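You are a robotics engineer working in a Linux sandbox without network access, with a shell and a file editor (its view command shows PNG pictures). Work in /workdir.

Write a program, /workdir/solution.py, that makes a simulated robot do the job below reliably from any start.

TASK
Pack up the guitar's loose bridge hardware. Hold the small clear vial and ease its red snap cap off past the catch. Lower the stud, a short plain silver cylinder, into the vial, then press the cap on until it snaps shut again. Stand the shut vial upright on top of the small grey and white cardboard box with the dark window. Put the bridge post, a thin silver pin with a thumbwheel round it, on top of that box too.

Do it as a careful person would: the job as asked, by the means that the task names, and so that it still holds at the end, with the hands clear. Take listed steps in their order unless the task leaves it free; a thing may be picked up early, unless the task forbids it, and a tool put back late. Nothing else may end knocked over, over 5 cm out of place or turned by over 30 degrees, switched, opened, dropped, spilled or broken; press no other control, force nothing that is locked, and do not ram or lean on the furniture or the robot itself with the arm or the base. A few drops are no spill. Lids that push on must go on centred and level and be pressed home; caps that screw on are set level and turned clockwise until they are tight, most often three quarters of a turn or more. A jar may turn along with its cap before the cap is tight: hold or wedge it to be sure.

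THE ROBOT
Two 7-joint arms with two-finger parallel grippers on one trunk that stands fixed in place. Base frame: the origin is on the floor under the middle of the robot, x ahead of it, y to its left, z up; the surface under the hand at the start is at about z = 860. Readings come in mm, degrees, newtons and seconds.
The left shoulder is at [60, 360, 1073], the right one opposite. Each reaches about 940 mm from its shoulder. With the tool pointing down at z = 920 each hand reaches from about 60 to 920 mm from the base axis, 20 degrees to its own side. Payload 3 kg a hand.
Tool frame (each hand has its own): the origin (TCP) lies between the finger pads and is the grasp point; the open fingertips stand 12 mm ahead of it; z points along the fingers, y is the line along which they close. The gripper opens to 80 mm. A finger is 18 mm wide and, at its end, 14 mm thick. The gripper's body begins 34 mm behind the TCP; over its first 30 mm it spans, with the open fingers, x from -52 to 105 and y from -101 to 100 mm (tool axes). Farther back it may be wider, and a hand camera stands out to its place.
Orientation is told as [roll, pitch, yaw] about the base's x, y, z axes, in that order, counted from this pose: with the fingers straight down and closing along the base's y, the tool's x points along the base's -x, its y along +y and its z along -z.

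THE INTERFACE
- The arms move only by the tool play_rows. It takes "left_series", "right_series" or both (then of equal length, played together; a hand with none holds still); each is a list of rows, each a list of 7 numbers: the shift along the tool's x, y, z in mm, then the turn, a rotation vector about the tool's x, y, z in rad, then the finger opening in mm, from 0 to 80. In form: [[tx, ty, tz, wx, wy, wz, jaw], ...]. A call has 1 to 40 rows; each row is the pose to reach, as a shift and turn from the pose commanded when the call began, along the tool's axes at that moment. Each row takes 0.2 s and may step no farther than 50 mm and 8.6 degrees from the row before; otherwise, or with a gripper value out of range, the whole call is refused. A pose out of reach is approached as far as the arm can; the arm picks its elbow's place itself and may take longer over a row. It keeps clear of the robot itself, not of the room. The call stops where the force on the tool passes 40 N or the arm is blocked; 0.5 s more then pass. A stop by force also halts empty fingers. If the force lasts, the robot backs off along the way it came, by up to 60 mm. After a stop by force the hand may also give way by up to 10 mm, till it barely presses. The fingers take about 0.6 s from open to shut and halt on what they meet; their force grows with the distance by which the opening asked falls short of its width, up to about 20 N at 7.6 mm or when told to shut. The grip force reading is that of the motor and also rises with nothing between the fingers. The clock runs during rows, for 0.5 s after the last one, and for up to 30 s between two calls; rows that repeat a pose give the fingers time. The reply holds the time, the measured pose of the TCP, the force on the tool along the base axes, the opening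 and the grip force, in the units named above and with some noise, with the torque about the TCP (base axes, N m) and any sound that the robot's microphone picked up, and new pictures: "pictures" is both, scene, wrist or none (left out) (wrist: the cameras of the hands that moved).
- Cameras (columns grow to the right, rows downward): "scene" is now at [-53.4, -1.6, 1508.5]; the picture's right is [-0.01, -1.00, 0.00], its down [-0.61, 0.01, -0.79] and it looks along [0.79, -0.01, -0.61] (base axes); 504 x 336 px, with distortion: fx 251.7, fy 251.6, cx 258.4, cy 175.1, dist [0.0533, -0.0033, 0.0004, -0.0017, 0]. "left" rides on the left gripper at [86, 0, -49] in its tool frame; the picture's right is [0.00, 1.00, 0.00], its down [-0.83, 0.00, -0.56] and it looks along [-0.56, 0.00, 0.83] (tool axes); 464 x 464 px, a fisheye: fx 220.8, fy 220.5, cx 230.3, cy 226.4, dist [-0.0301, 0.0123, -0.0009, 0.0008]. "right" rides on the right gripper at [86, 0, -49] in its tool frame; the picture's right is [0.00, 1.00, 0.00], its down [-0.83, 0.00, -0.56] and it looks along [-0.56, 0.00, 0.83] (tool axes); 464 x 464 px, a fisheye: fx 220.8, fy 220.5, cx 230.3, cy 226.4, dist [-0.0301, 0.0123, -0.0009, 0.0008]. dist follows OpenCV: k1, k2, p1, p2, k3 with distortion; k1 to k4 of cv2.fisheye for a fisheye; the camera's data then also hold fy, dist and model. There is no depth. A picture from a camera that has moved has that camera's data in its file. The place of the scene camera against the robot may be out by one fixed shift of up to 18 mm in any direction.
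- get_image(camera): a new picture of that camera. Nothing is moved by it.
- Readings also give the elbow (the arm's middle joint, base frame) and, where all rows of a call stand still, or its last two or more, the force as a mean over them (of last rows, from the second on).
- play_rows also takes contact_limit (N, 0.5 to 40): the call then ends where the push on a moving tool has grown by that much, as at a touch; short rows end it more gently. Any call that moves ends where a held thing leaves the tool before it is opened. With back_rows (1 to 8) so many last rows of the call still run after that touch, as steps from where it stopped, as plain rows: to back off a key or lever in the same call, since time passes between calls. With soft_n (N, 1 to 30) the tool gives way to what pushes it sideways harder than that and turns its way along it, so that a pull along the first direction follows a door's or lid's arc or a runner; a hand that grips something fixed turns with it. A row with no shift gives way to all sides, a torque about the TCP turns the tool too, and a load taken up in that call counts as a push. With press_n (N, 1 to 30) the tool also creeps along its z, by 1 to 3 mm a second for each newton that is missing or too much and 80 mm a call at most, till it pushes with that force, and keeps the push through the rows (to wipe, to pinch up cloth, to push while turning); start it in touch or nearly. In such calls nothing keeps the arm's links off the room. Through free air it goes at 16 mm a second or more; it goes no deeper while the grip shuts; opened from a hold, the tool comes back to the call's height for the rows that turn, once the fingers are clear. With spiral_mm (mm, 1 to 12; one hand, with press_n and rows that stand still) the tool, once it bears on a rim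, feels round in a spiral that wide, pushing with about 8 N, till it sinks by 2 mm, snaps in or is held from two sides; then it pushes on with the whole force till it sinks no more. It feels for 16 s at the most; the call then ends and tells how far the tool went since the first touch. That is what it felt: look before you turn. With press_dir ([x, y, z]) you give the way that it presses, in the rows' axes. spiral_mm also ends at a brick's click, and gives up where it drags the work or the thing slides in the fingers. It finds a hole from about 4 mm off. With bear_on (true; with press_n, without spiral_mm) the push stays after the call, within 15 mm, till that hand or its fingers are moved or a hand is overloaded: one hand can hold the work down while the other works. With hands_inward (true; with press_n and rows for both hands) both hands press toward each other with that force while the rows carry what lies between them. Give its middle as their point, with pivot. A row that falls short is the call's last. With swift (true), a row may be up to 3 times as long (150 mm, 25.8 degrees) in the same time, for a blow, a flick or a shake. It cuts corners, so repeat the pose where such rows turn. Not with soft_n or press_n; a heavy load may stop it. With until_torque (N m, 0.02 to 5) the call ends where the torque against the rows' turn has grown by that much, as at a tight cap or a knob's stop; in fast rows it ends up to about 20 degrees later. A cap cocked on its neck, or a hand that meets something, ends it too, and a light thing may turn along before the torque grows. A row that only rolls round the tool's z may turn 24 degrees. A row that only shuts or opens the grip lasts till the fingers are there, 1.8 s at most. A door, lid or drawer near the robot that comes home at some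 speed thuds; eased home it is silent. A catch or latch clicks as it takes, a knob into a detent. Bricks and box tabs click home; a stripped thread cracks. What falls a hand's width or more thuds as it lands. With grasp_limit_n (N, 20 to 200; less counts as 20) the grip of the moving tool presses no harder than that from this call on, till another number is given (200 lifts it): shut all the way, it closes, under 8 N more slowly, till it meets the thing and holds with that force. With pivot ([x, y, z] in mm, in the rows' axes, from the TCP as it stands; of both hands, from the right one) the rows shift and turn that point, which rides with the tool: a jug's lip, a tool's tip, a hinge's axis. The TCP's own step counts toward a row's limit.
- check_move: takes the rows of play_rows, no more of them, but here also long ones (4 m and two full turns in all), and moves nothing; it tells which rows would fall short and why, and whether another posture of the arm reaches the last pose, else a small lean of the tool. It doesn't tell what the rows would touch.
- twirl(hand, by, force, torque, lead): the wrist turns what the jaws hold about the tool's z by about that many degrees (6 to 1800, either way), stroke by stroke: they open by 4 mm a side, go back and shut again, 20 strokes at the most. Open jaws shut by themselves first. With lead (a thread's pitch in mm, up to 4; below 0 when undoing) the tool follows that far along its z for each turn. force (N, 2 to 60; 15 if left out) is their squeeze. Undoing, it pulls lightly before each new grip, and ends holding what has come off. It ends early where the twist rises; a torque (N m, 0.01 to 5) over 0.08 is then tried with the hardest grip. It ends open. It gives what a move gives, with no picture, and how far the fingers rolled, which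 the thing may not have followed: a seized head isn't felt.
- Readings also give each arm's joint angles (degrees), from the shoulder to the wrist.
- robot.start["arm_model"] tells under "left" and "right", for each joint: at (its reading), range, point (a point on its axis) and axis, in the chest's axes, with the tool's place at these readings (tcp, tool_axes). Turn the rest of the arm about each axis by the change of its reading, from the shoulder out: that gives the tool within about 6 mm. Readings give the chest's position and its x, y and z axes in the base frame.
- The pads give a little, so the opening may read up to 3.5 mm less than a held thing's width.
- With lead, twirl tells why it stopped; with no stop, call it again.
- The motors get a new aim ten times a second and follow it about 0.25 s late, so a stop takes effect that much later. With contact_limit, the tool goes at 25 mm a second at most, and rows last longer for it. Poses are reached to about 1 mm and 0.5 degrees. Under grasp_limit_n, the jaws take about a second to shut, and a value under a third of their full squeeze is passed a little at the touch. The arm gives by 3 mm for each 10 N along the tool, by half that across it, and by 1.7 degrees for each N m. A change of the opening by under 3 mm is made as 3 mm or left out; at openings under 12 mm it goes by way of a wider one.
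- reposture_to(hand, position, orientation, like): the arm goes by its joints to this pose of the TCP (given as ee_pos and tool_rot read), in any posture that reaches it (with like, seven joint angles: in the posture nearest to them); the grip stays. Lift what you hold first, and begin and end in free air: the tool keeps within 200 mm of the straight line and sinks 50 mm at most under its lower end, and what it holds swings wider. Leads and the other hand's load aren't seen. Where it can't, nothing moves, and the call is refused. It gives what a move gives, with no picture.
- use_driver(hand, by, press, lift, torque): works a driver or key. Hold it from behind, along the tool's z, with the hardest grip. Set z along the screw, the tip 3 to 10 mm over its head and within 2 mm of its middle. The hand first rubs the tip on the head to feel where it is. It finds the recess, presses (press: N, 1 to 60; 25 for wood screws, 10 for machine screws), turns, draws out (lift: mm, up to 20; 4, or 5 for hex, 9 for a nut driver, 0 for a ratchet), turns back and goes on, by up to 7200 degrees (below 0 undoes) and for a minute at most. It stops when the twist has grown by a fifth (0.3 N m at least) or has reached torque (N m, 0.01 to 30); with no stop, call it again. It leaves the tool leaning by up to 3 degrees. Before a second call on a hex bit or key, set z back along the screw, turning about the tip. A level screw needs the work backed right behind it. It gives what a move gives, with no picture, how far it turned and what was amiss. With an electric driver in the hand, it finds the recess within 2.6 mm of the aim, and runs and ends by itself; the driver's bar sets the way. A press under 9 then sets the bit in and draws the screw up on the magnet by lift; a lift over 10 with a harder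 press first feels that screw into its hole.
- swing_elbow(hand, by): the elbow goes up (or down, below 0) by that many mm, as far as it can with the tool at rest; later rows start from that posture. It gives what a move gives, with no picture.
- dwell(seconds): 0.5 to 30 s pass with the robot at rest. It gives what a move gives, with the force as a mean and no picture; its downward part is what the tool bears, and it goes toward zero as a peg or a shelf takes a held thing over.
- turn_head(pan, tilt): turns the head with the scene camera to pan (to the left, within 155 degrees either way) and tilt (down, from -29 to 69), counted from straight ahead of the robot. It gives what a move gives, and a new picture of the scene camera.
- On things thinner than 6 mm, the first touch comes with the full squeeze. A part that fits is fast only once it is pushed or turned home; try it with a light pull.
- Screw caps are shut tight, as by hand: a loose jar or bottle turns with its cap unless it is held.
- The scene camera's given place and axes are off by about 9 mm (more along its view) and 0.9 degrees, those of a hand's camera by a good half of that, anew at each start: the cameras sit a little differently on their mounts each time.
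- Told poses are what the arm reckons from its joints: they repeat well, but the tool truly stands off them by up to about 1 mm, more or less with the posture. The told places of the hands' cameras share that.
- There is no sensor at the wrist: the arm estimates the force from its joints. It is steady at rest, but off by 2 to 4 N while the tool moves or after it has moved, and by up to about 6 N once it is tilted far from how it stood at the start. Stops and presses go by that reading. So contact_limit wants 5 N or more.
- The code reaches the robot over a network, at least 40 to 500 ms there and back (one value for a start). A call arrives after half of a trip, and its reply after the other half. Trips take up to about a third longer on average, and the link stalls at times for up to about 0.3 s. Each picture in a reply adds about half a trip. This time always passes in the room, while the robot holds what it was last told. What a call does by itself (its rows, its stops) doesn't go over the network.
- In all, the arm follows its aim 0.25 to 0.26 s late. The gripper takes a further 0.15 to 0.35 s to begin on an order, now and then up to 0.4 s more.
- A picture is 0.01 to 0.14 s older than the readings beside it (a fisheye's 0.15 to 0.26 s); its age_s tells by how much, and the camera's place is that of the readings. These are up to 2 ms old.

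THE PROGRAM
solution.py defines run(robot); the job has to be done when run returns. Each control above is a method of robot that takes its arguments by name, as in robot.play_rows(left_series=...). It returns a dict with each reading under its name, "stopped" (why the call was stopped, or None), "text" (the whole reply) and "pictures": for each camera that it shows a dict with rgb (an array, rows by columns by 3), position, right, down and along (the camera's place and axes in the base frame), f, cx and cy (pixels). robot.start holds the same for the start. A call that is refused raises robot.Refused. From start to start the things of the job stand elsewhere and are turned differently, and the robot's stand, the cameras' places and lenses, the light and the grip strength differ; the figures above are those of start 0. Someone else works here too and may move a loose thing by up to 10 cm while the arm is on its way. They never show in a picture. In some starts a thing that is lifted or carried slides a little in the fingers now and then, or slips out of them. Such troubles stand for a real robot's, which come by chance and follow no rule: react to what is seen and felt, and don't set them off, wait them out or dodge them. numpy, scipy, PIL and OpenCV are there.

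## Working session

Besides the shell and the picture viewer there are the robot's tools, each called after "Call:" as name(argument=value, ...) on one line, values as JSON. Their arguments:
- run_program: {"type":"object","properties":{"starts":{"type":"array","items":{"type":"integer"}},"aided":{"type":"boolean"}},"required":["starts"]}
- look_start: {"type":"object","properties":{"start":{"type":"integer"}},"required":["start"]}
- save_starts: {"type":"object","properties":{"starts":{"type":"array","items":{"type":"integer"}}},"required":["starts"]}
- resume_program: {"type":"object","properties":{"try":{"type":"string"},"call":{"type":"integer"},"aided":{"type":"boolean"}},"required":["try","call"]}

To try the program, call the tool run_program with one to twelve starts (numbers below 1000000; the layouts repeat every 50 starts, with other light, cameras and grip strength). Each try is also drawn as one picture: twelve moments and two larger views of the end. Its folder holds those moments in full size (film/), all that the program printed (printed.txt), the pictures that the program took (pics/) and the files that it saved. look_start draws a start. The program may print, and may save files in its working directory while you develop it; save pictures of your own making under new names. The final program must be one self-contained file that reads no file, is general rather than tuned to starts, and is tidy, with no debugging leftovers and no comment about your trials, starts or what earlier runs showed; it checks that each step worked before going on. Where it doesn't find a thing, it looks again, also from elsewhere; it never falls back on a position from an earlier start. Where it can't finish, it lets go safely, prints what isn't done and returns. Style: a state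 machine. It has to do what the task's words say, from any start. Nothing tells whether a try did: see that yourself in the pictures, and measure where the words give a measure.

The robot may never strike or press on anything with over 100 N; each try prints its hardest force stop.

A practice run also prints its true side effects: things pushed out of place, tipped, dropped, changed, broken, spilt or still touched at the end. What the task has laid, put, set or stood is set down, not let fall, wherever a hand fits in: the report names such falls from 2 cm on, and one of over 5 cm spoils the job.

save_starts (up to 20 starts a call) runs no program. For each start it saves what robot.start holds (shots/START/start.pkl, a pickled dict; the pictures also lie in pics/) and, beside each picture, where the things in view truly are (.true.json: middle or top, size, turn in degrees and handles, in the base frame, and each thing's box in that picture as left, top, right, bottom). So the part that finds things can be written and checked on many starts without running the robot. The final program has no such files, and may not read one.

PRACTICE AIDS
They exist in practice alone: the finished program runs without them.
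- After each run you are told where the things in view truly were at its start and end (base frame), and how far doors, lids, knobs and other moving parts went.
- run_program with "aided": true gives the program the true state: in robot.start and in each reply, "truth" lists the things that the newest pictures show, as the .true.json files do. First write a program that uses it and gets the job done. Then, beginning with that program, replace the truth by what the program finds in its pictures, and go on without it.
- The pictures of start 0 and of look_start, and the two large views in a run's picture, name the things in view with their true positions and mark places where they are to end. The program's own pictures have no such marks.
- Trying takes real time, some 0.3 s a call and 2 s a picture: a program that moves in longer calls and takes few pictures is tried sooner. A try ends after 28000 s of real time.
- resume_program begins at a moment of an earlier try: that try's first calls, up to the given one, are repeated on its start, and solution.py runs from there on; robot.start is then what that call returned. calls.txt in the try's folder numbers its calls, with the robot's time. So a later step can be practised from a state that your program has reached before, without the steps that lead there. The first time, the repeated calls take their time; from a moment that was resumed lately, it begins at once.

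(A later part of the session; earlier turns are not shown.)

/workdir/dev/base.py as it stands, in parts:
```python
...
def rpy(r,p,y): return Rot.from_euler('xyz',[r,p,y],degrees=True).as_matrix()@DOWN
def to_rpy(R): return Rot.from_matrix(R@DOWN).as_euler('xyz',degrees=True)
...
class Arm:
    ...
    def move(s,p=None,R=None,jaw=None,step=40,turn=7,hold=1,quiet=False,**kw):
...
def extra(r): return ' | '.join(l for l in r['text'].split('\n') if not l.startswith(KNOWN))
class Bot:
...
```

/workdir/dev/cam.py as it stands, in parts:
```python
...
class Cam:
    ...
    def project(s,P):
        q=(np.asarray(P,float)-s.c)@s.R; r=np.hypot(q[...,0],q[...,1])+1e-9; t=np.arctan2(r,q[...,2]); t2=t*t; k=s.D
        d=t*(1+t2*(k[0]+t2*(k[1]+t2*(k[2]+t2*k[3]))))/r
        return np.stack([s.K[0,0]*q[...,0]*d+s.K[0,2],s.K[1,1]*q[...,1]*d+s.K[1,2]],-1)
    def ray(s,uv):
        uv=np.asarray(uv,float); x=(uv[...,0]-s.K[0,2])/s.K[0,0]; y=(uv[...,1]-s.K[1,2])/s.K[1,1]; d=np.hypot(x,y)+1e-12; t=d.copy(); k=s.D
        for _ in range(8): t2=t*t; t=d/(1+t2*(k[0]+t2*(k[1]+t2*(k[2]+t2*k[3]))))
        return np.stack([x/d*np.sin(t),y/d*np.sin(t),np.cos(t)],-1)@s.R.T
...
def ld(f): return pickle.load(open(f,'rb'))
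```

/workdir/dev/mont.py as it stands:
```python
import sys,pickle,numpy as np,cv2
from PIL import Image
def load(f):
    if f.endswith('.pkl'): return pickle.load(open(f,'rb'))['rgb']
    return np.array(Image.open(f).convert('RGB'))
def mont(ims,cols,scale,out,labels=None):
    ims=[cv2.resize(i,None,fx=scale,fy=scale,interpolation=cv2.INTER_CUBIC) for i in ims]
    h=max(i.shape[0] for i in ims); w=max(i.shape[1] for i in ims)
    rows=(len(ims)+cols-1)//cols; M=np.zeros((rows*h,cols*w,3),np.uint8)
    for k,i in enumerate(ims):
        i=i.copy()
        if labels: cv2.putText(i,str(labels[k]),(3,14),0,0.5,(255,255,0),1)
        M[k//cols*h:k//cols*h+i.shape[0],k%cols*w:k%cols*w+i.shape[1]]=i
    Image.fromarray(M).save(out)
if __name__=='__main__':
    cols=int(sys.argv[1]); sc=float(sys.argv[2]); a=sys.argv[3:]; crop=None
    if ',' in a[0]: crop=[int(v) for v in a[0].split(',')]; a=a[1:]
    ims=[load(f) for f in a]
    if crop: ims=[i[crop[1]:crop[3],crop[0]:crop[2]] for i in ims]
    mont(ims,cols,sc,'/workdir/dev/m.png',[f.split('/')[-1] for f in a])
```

View /workdir/dev/m.png

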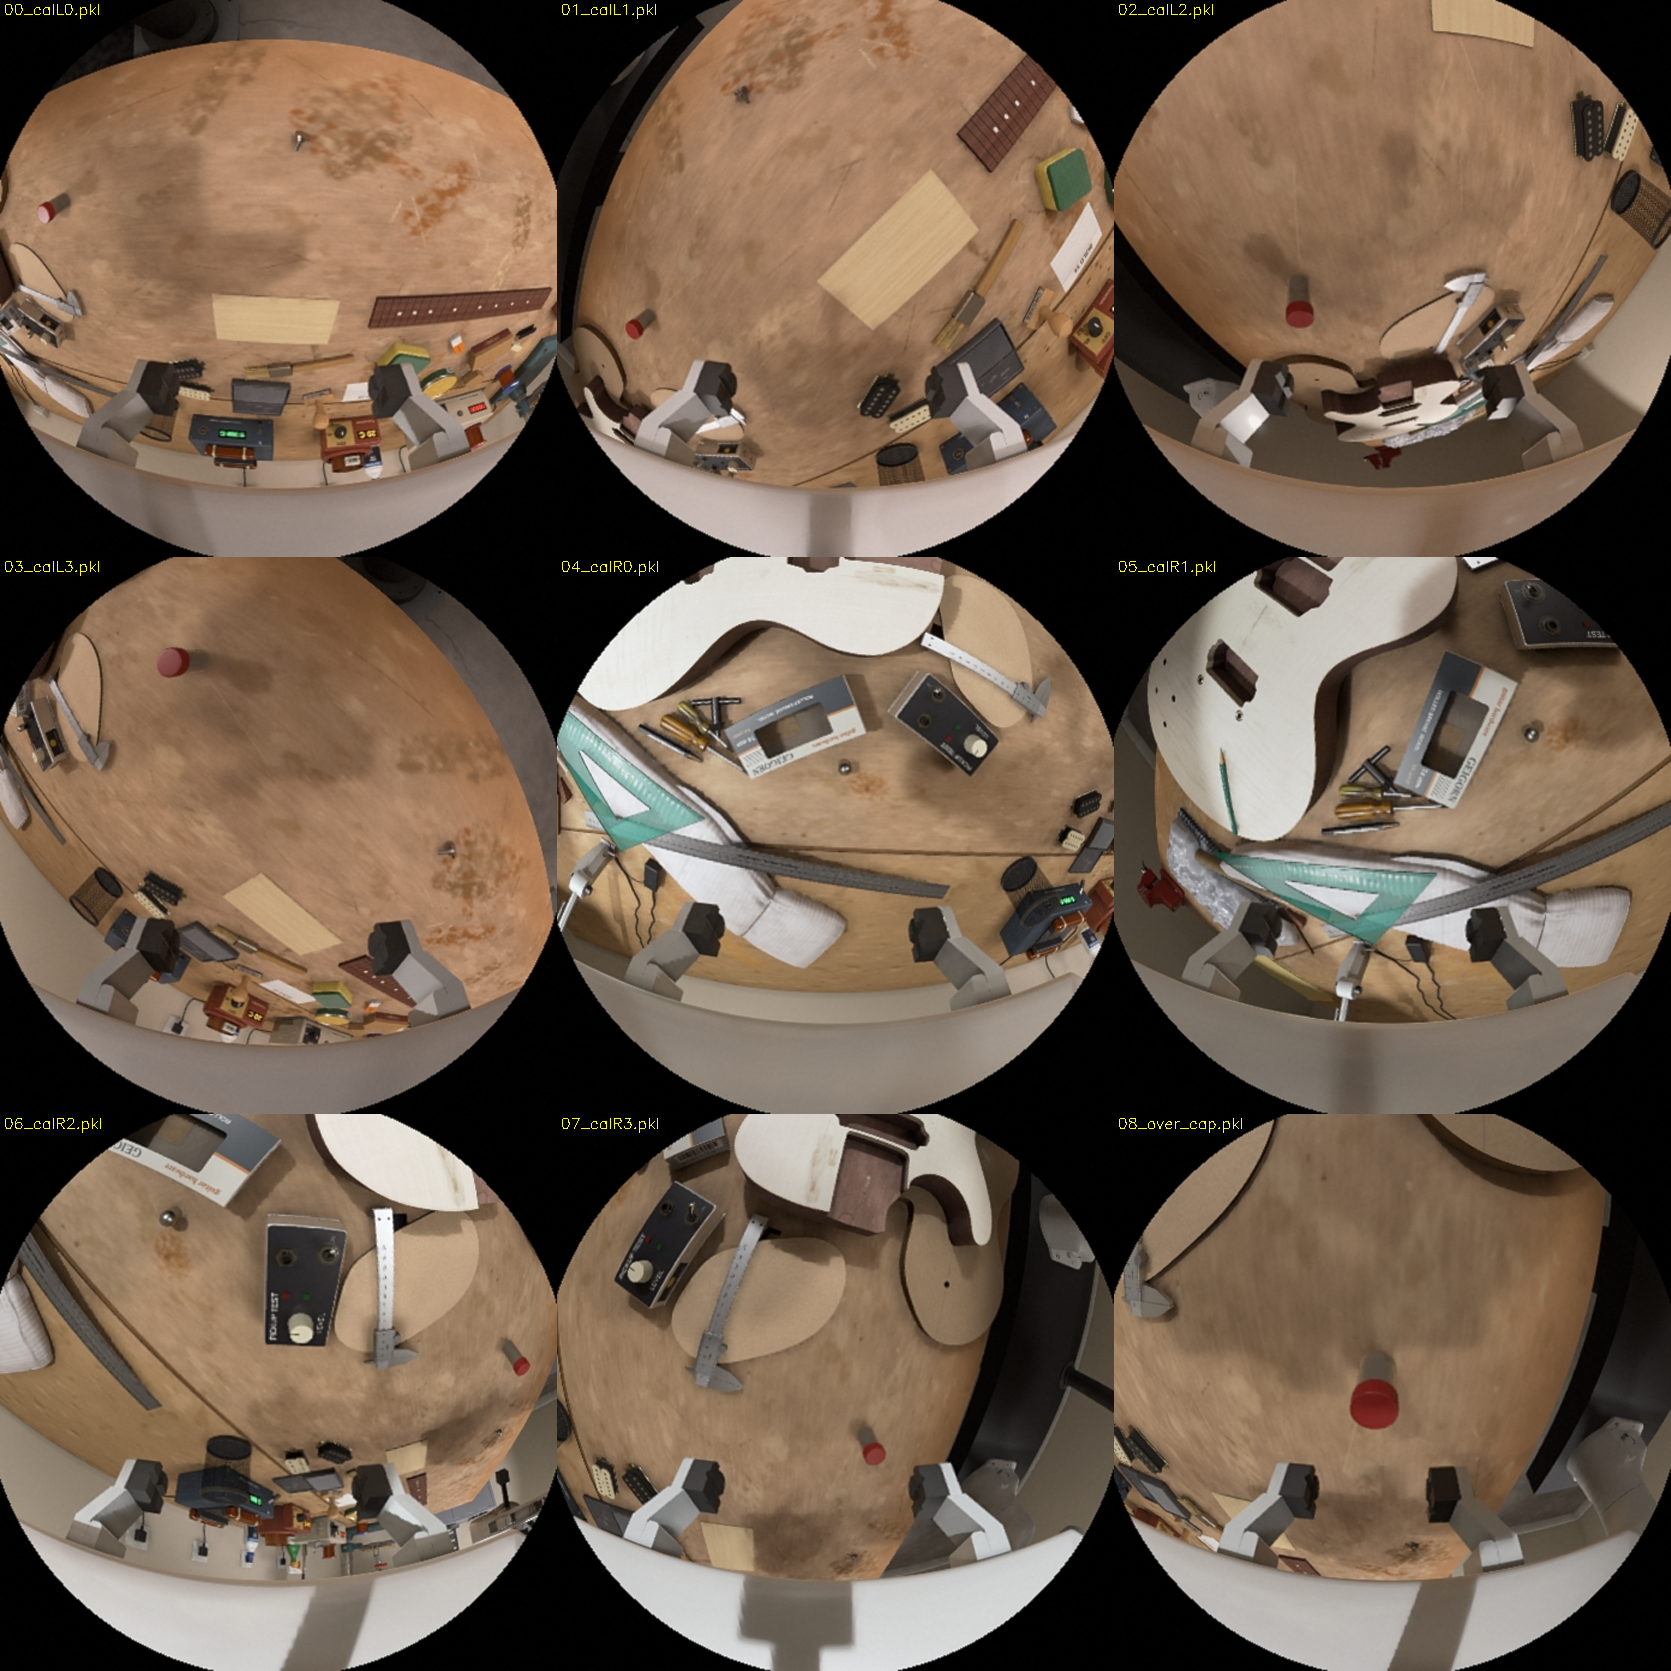

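```bash
cd /workdir/dev; python3 mont.py 3 2.6 130,250,340,400 ../runs/008_start{2,3,5}/09_*.pkl ../runs/008_start{2,3,5}/13_*.pkl ../runs/008_start{2,3,5}/19_*.pkl ../runs/008_start{2,3,5}/33_*.pkl
```

```text
(no output)
```

View /workdir/dev/m.png

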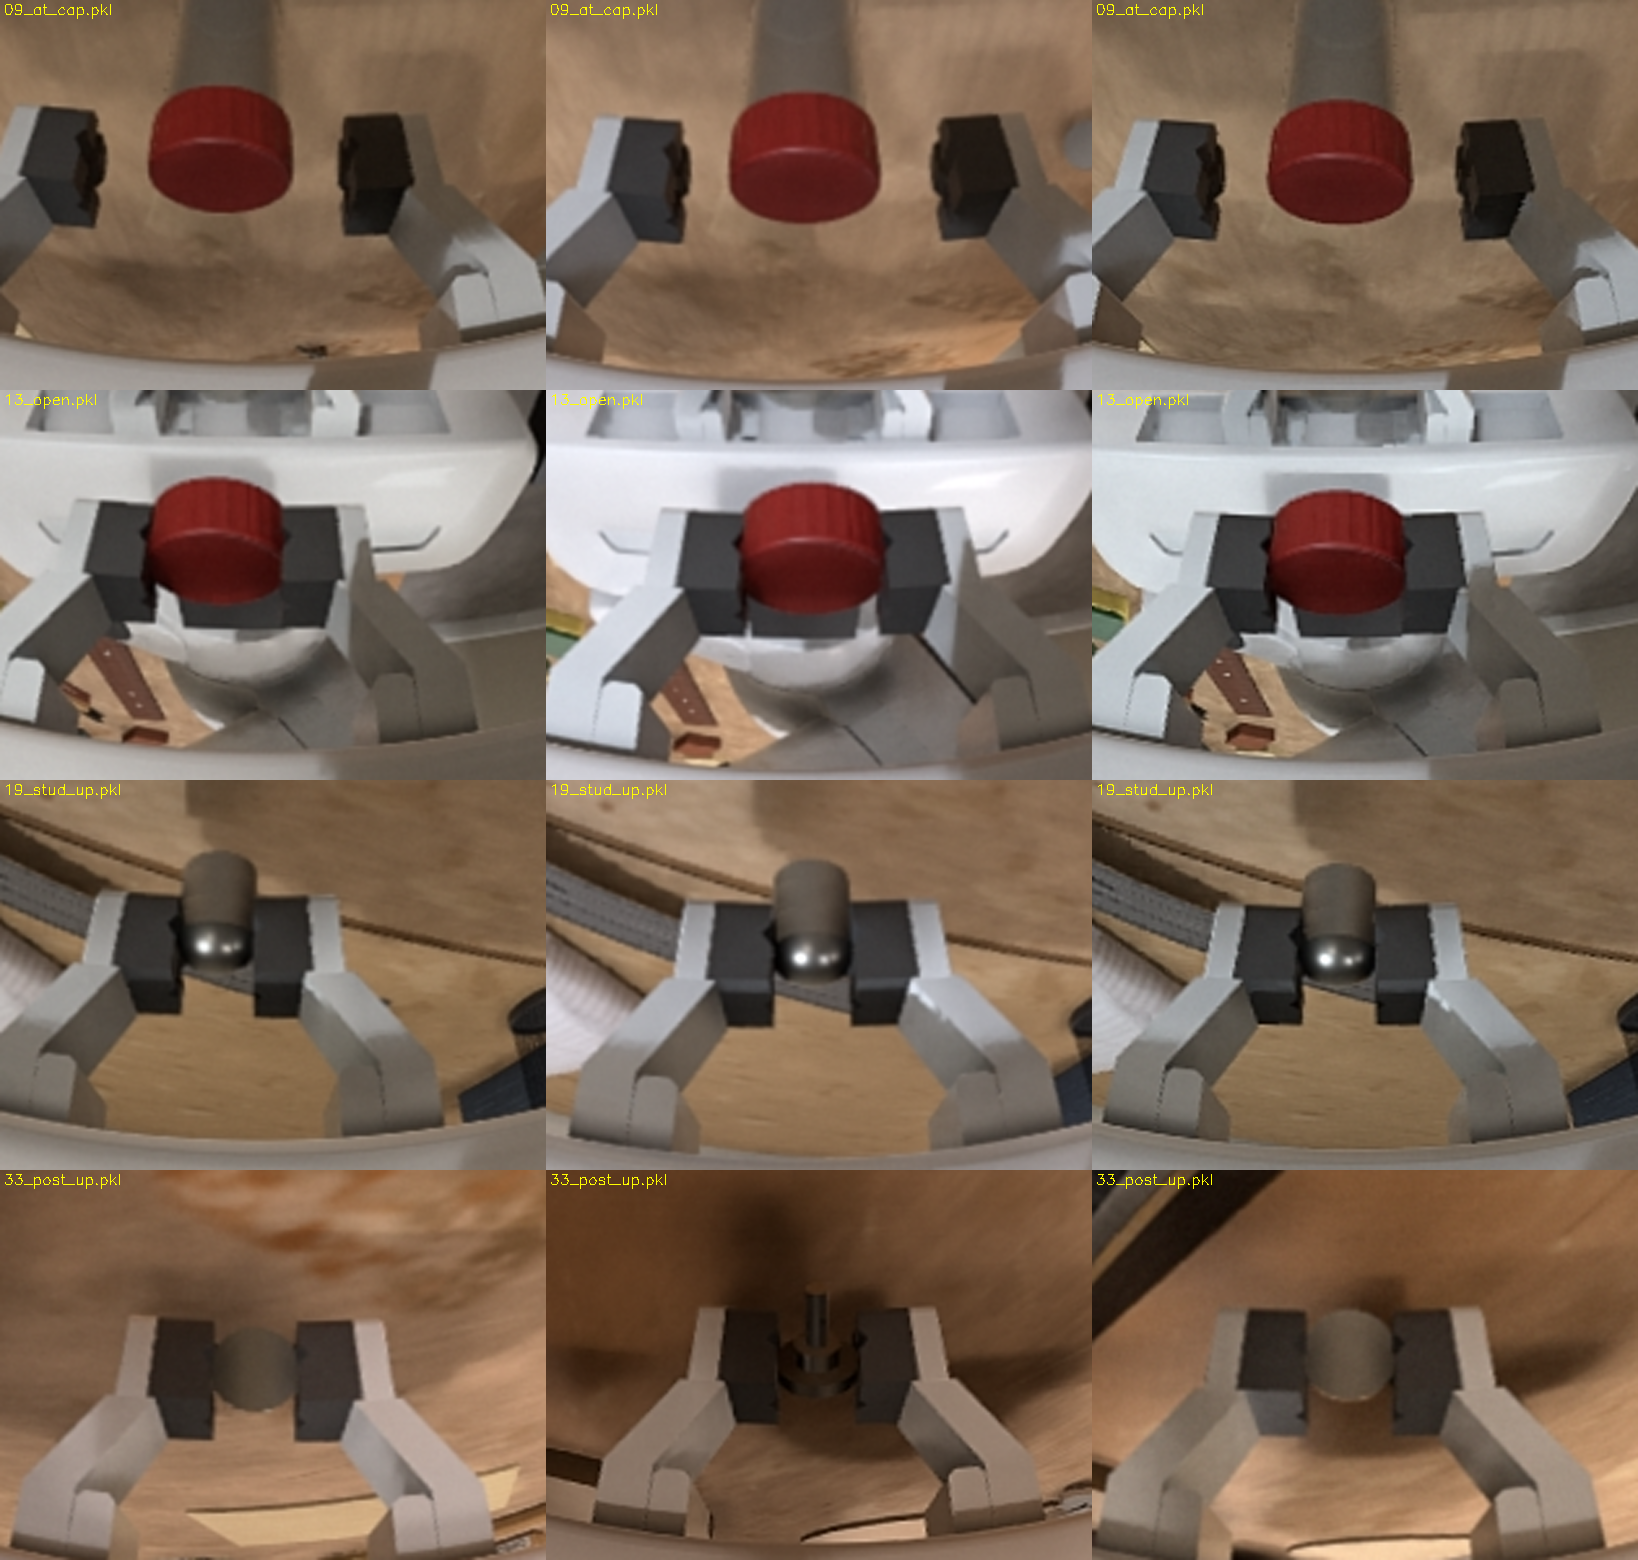

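```bash
cd /workdir/dev; cat > capfit.py <<'E'
import glob,sys
from cam import *
from scipy.optimize import least_squares
from scipy.spatial.transform import Rotation as Rot
np.set_printoptions(suppress=True,linewidth=200,precision=2)
def T(pic,n):
    for t in pic['truth'] or []:
        if t['name']==n: return t
def planes(cam,guess,K=24):
    uv=cam.project(guess); d=np.linalg.norm(guess-cam.c); rad=int(220*22/d)+6
    U=4
    x0,y0=int(uv[0])-rad,int(uv[1])-rad
    gx,gy=np.meshgrid(x0+np.arange(2*rad*U)/U,y0+np.arange(2*rad*U)/U)
    im=cv2.remap(cam.rgb.astype(np.float32),gx.astype(np.float32),gy.astype(np.float32),cv2.INTER_LINEAR)
    red=(im[...,0]-im[...,1])/(im.sum(-1)+20)
    core=red>0.25
    if core.sum()<100: return None
    n,lab,st,_=cv2.connectedComponentsWithStats(core.astype(np.uint8)); k=1+np.argmax(st[1:,4]); core=lab==k
    ring=cv2.dilate(core.astype(np.uint8),np.ones((29,29)))&~cv2.dilate(core.astype(np.uint8),np.ones((17,17)))
    bg=np.median(im[ring>0],0); kk=bg[0]/bg[1]
    lin=im[...,0]-kk*im[...,1]
    lev=np.median(lin[core]); m=(lin>0.5*lev)
    n,lab,st,_=cv2.connectedComponentsWithStats(m.astype(np.uint8)); k=np.bincount(lab[core&m]).argmax(); m=lab==k
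    rays=cam.ray(np.stack([gx[m],gy[m]],-1)); a=rays.mean(0); a/=np.linalg.norm(a)
    e1=np.cross(a,cam.R[:,1]); e1/=np.linalg.norm(e1); e2=np.cross(a,e1)
    th=np.arange(K)*2*np.pi/K; E=np.cos(th)[:,None]*e1+np.sin(th)[:,None]*e2
    s=((rays@E.T)/(rays@a)[:,None]).max(0)
    N=E-s[:,None]*a; return N/np.linalg.norm(N,axis=1)[:,None]
def supp(N,c,r=12.0,h=6,rho=0.8,ax=np.array([0,0,1.])):
    na=N@ax; return N@c+(r-rho)*np.sqrt(1-na**2)+(h-rho)*abs(na)+rho
if __name__=='__main__':
  for s in range(1,7):
    for hand in ('right','left'):
        V=[]
        for f in sorted(glob.glob(f'../runs/008_start{s}/0*.pkl')):
            pic=ld(f)
            if pic['hand']!=hand: continue
            t=T(pic,'red vial cap')
            if not t: continue
            cam=Cam(pic); c=np.array(t['centre']); uv=cam.project(c)
            if np.hypot(*(uv-232))>215: continue
            N=planes(cam,c)
            if N is None: continue
            V.append((f[-12:],pic,cam,N))
        def res(x,free):
            out=[]
            for f,pic,cam,N in V:
                Rt=pic['R']; dR=Rot.from_rotvec(Rt@np.radians(x[3:6])).as_matrix()
                d=np.linalg.norm(c-cam.c)
                cc=c+(np.array([x[8],x[9],0]) if free else 0)
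                out.append(supp(N@dR.T,cc-cam.c-Rt@x[:3],12+x[6],6+x[7])/np.hypot(d/220*1.0,0.7))
            return np.concatenate(out+[x[:3]/4,x[3:6]/0.4,x[6:8]/0.5,x[8:]/50])
        for free in (0,1):
            o=least_squares(res,np.zeros(10),args=(free,))
            print(s,hand,len(V),o.x,'rms',np.sqrt((o.fun[:-10].reshape(len(V),-1)**2).mean(1)))
E
python3 capfit.py
```

```text
1 right 4 [-4.17  0.44  5.43 -0.47 -0.45  0.59  0.2   0.19  0.    0.  ] rms [0.33 0.16 0.19 0.18]
1 right 4 [-2.51  3.19  5.48 -0.49 -0.37  0.54  0.18  0.16 -2.85 -1.97] rms [0.34 0.14 0.2  0.17]
1 left 4 [ 1.33  5.06 -4.72  0.41  0.55 -0.73 -0.08 -0.52  0.    0.  ] rms [1.4  0.41 0.55 0.63]
1 left 4 [ 0.64  6.02  0.49  0.98  0.24 -0.85 -0.3  -0.57  1.09  1.19] rms [1.33 0.37 0.34 0.36]
2 right 4 [-0.14  6.62 -2.96  0.01 -0.06 -0.68  0.29  0.13  0.    0.  ] rms [0.26 0.14 0.17 0.16]
2 right 4 [-3.19  2.14 -2.92  0.   -0.17 -0.56  0.3   0.15  4.69  3.32] rms [0.23 0.2  0.19 0.17]
2 left 4 [ 0.22  0.53  0.23  0.5   0.97 -0.93 -0.44 -0.73  0.    0.  ] rms [1.24 0.55 0.66 1.2 ]
2 left 4 [-0.11  0.4   2.56  0.6   0.8  -0.86 -0.55 -0.75  0.36  1.21] rms [1.25 0.53 0.61 1.2 ]
3 right 4 [-2.1   0.24  0.32 -0.67 -0.02 -0.    0.26  0.19  0.    0.  ] rms [0.37 0.21 0.15 0.21]
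3 right 4 [-0.61 -0.07  0.66 -0.73  0.06  0.04  0.2   0.15  0.32 -2.14] rms [0.33 0.14 0.14 0.17]
3 left 4 [ 5.68 -0.93 -3.41  0.58  0.76 -0.42 -0.02 -0.45  0.    0.  ] rms [1.14 0.37 0.41 0.66]
3 left 4 [ 4.63 -0.73 -0.03  0.87  0.67 -0.49 -0.17 -0.5   1.15  1.3 ] rms [1.11 0.35 0.36 0.64]
4 right 4 [-7.69 -5.3   5.28 -0.32  0.11  0.03  0.21  0.1   0.    0.  ] rms [0.26 0.13 0.16 0.14]
4 right 4 [-2.52  0.09  5.32 -0.35  0.3  -0.07  0.18  0.05 -5.57 -5.74] rms [0.3  0.14 0.16 0.11]
4 left 4 [-3.26  1.36  1.32  0.36  0.31 -0.63 -0.21 -0.58  0.    0.  ] rms [0.91 0.33 0.53 1.1 ]
4 left 4 [-2.97  1.12  1.53  0.27  0.2  -0.51 -0.24 -0.56 -0.41  0.43] rms [0.93 0.31 0.52 1.1 ]
5 right 3 [ 2.08  1.33  1.58 -0.76 -1.18  0.09 -0.36 -0.07  0.    0.  ] rms [2.37 0.94 0.76]
5 right 3 [ 8.38  3.84  1.6  -0.87 -0.96 -0.08 -0.38 -0.12 -2.91 -7.  ] rms [2.31 0.95 0.73]
5 left 3 [-2.78  0.27 -0.81 -0.3   0.89 -0.04 -0.38 -0.57  0.    0.  ] rms [0.39 0.51 1.21]
5 left 3 [-3.28 -0.61  3.64 -0.32  0.56  0.16 -0.62 -0.64  0.26  3.67] rms [0.3  0.4  1.21]
6 right 4 [-0.78 -0.43 -7.4  -0.1   0.03  0.07  0.32  0.17  0.    0.  ] rms [0.19 0.16 0.2  0.16]
6 right 4 [ 0.11 -0.46 -7.18 -0.13  0.07  0.08  0.29  0.15  0.02 -1.27] rms [0.17 0.13 0.2  0.17]
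6 left 4 [-8.67 -0.68  0.71  0.58  0.86 -0.59 -0.68 -1.05  0.    0.  ] rms [1.04 0.64 0.94 1.72]
6 left 4 [-8.37 -1.13  2.62  0.51  0.58 -0.38 -0.8  -1.04 -0.32  1.48] rms [1.09 0.62 0.87 1.72]
```

```bash
cd /workdir; cp solution.py dev/aided_pipeline.py; cat > solution.py <<'E'
import sys; sys.path.insert(0,'/workdir/dev')
from base import *
def run(robot):
    b=Bot(robot); L,R=b.L,b.Rr
    c=lambda n:np.array(b.T[n]['centre'])
    N={'cap':'red vial cap','vial':'fret wire vial','stud':'tailpiece stud','post':'bridge post','box':'bridge box'}
    cnt=[0]
    def look(A,tag):
        A.look(f'{cnt[0]:02d}_{tag}'); cnt[0]+=1
    def mv(A,*a,**k):
        r=A.move(*a,quiet=True,hold=2,**k)
        if extra(r): print(A.name,r['t'],A.p.round(1),extra(r)[:60])
    def over(A,k,dx,z,yaw,jaw,tag):
        Rm=rpy(0,0,yaw); p=c(N[k])-Rm[:,0]*dx; p[2]=z
        now=to_rpy(A.R)[2]; now=A.yaw if hasattr(A,'yaw') else now
        if abs(yaw-now)>150: mv(A,(A.p+p)/2,rpy(0,0,(yaw+now)/2))
        A.yaw=yaw; mv(A,p,Rm,jaw=jaw); look(A,tag)
    for i,(p,y) in enumerate([([540,400,1090],0),([560,220,1090],0),([600,300,1090],-70)]):
        mv(L,p,rpy(0,0,y),jaw=80); look(L,f'surveyL')
    for y,dx,z,j in [(-160,30,990,60),(-90,50,960,30),(-10,20,950,45),(70,40,970,15)]: over(L,'cap',dx,z,y,j,'capL')
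    mv(L,L.p+[0,0,40])
    py=lambda lo:(b.T[N['post']]['yaw']-lo)%360+lo
    over(L,'post',60,1000,0,30,'post1000'); over(L,'post',70,960,0,30,'post960'); over(L,'post',70,960,-90,30,'post960')
    over(L,'post',70,930,-90,30,'post930')
    y=py(-240)
    over(L,'post',0,940,y,30,'postpre'); over(L,'post',45,930,y,30,'postpre45')
    y=y+180 if y<-60 else y-180
    over(L,'post',0,940,y,30,'postpre'); 
    mv(L,L.p+[0,0,60]); over(L,'post',0,1050,0,30,'posthigh'); mv(L,[450,450,1100])
    for y,dx,z,j in [(-40,30,990,60),(40,50,960,30),(120,20,950,45),(200,40,970,15)]: over(R,'cap',dx,z,y,j,'capR')
    mv(R,R.p+[0,0,80]); look(R,'x')
    over(R,'box',50,1060,190,45,'box'); over(R,'stud',70,990,190,30,'stud990'); over(R,'stud',60,950,202,30,'stud950'); over(R,'stud',20,940,202,30,'studpre')
    over(R,'box',60,1000,112,45,'box')
E
sed -i 's/ look(R,.x.)//' solution.py; python3 -c "import ast;ast.parse(open('solution.py').read())"
```

```text
(no output)
```

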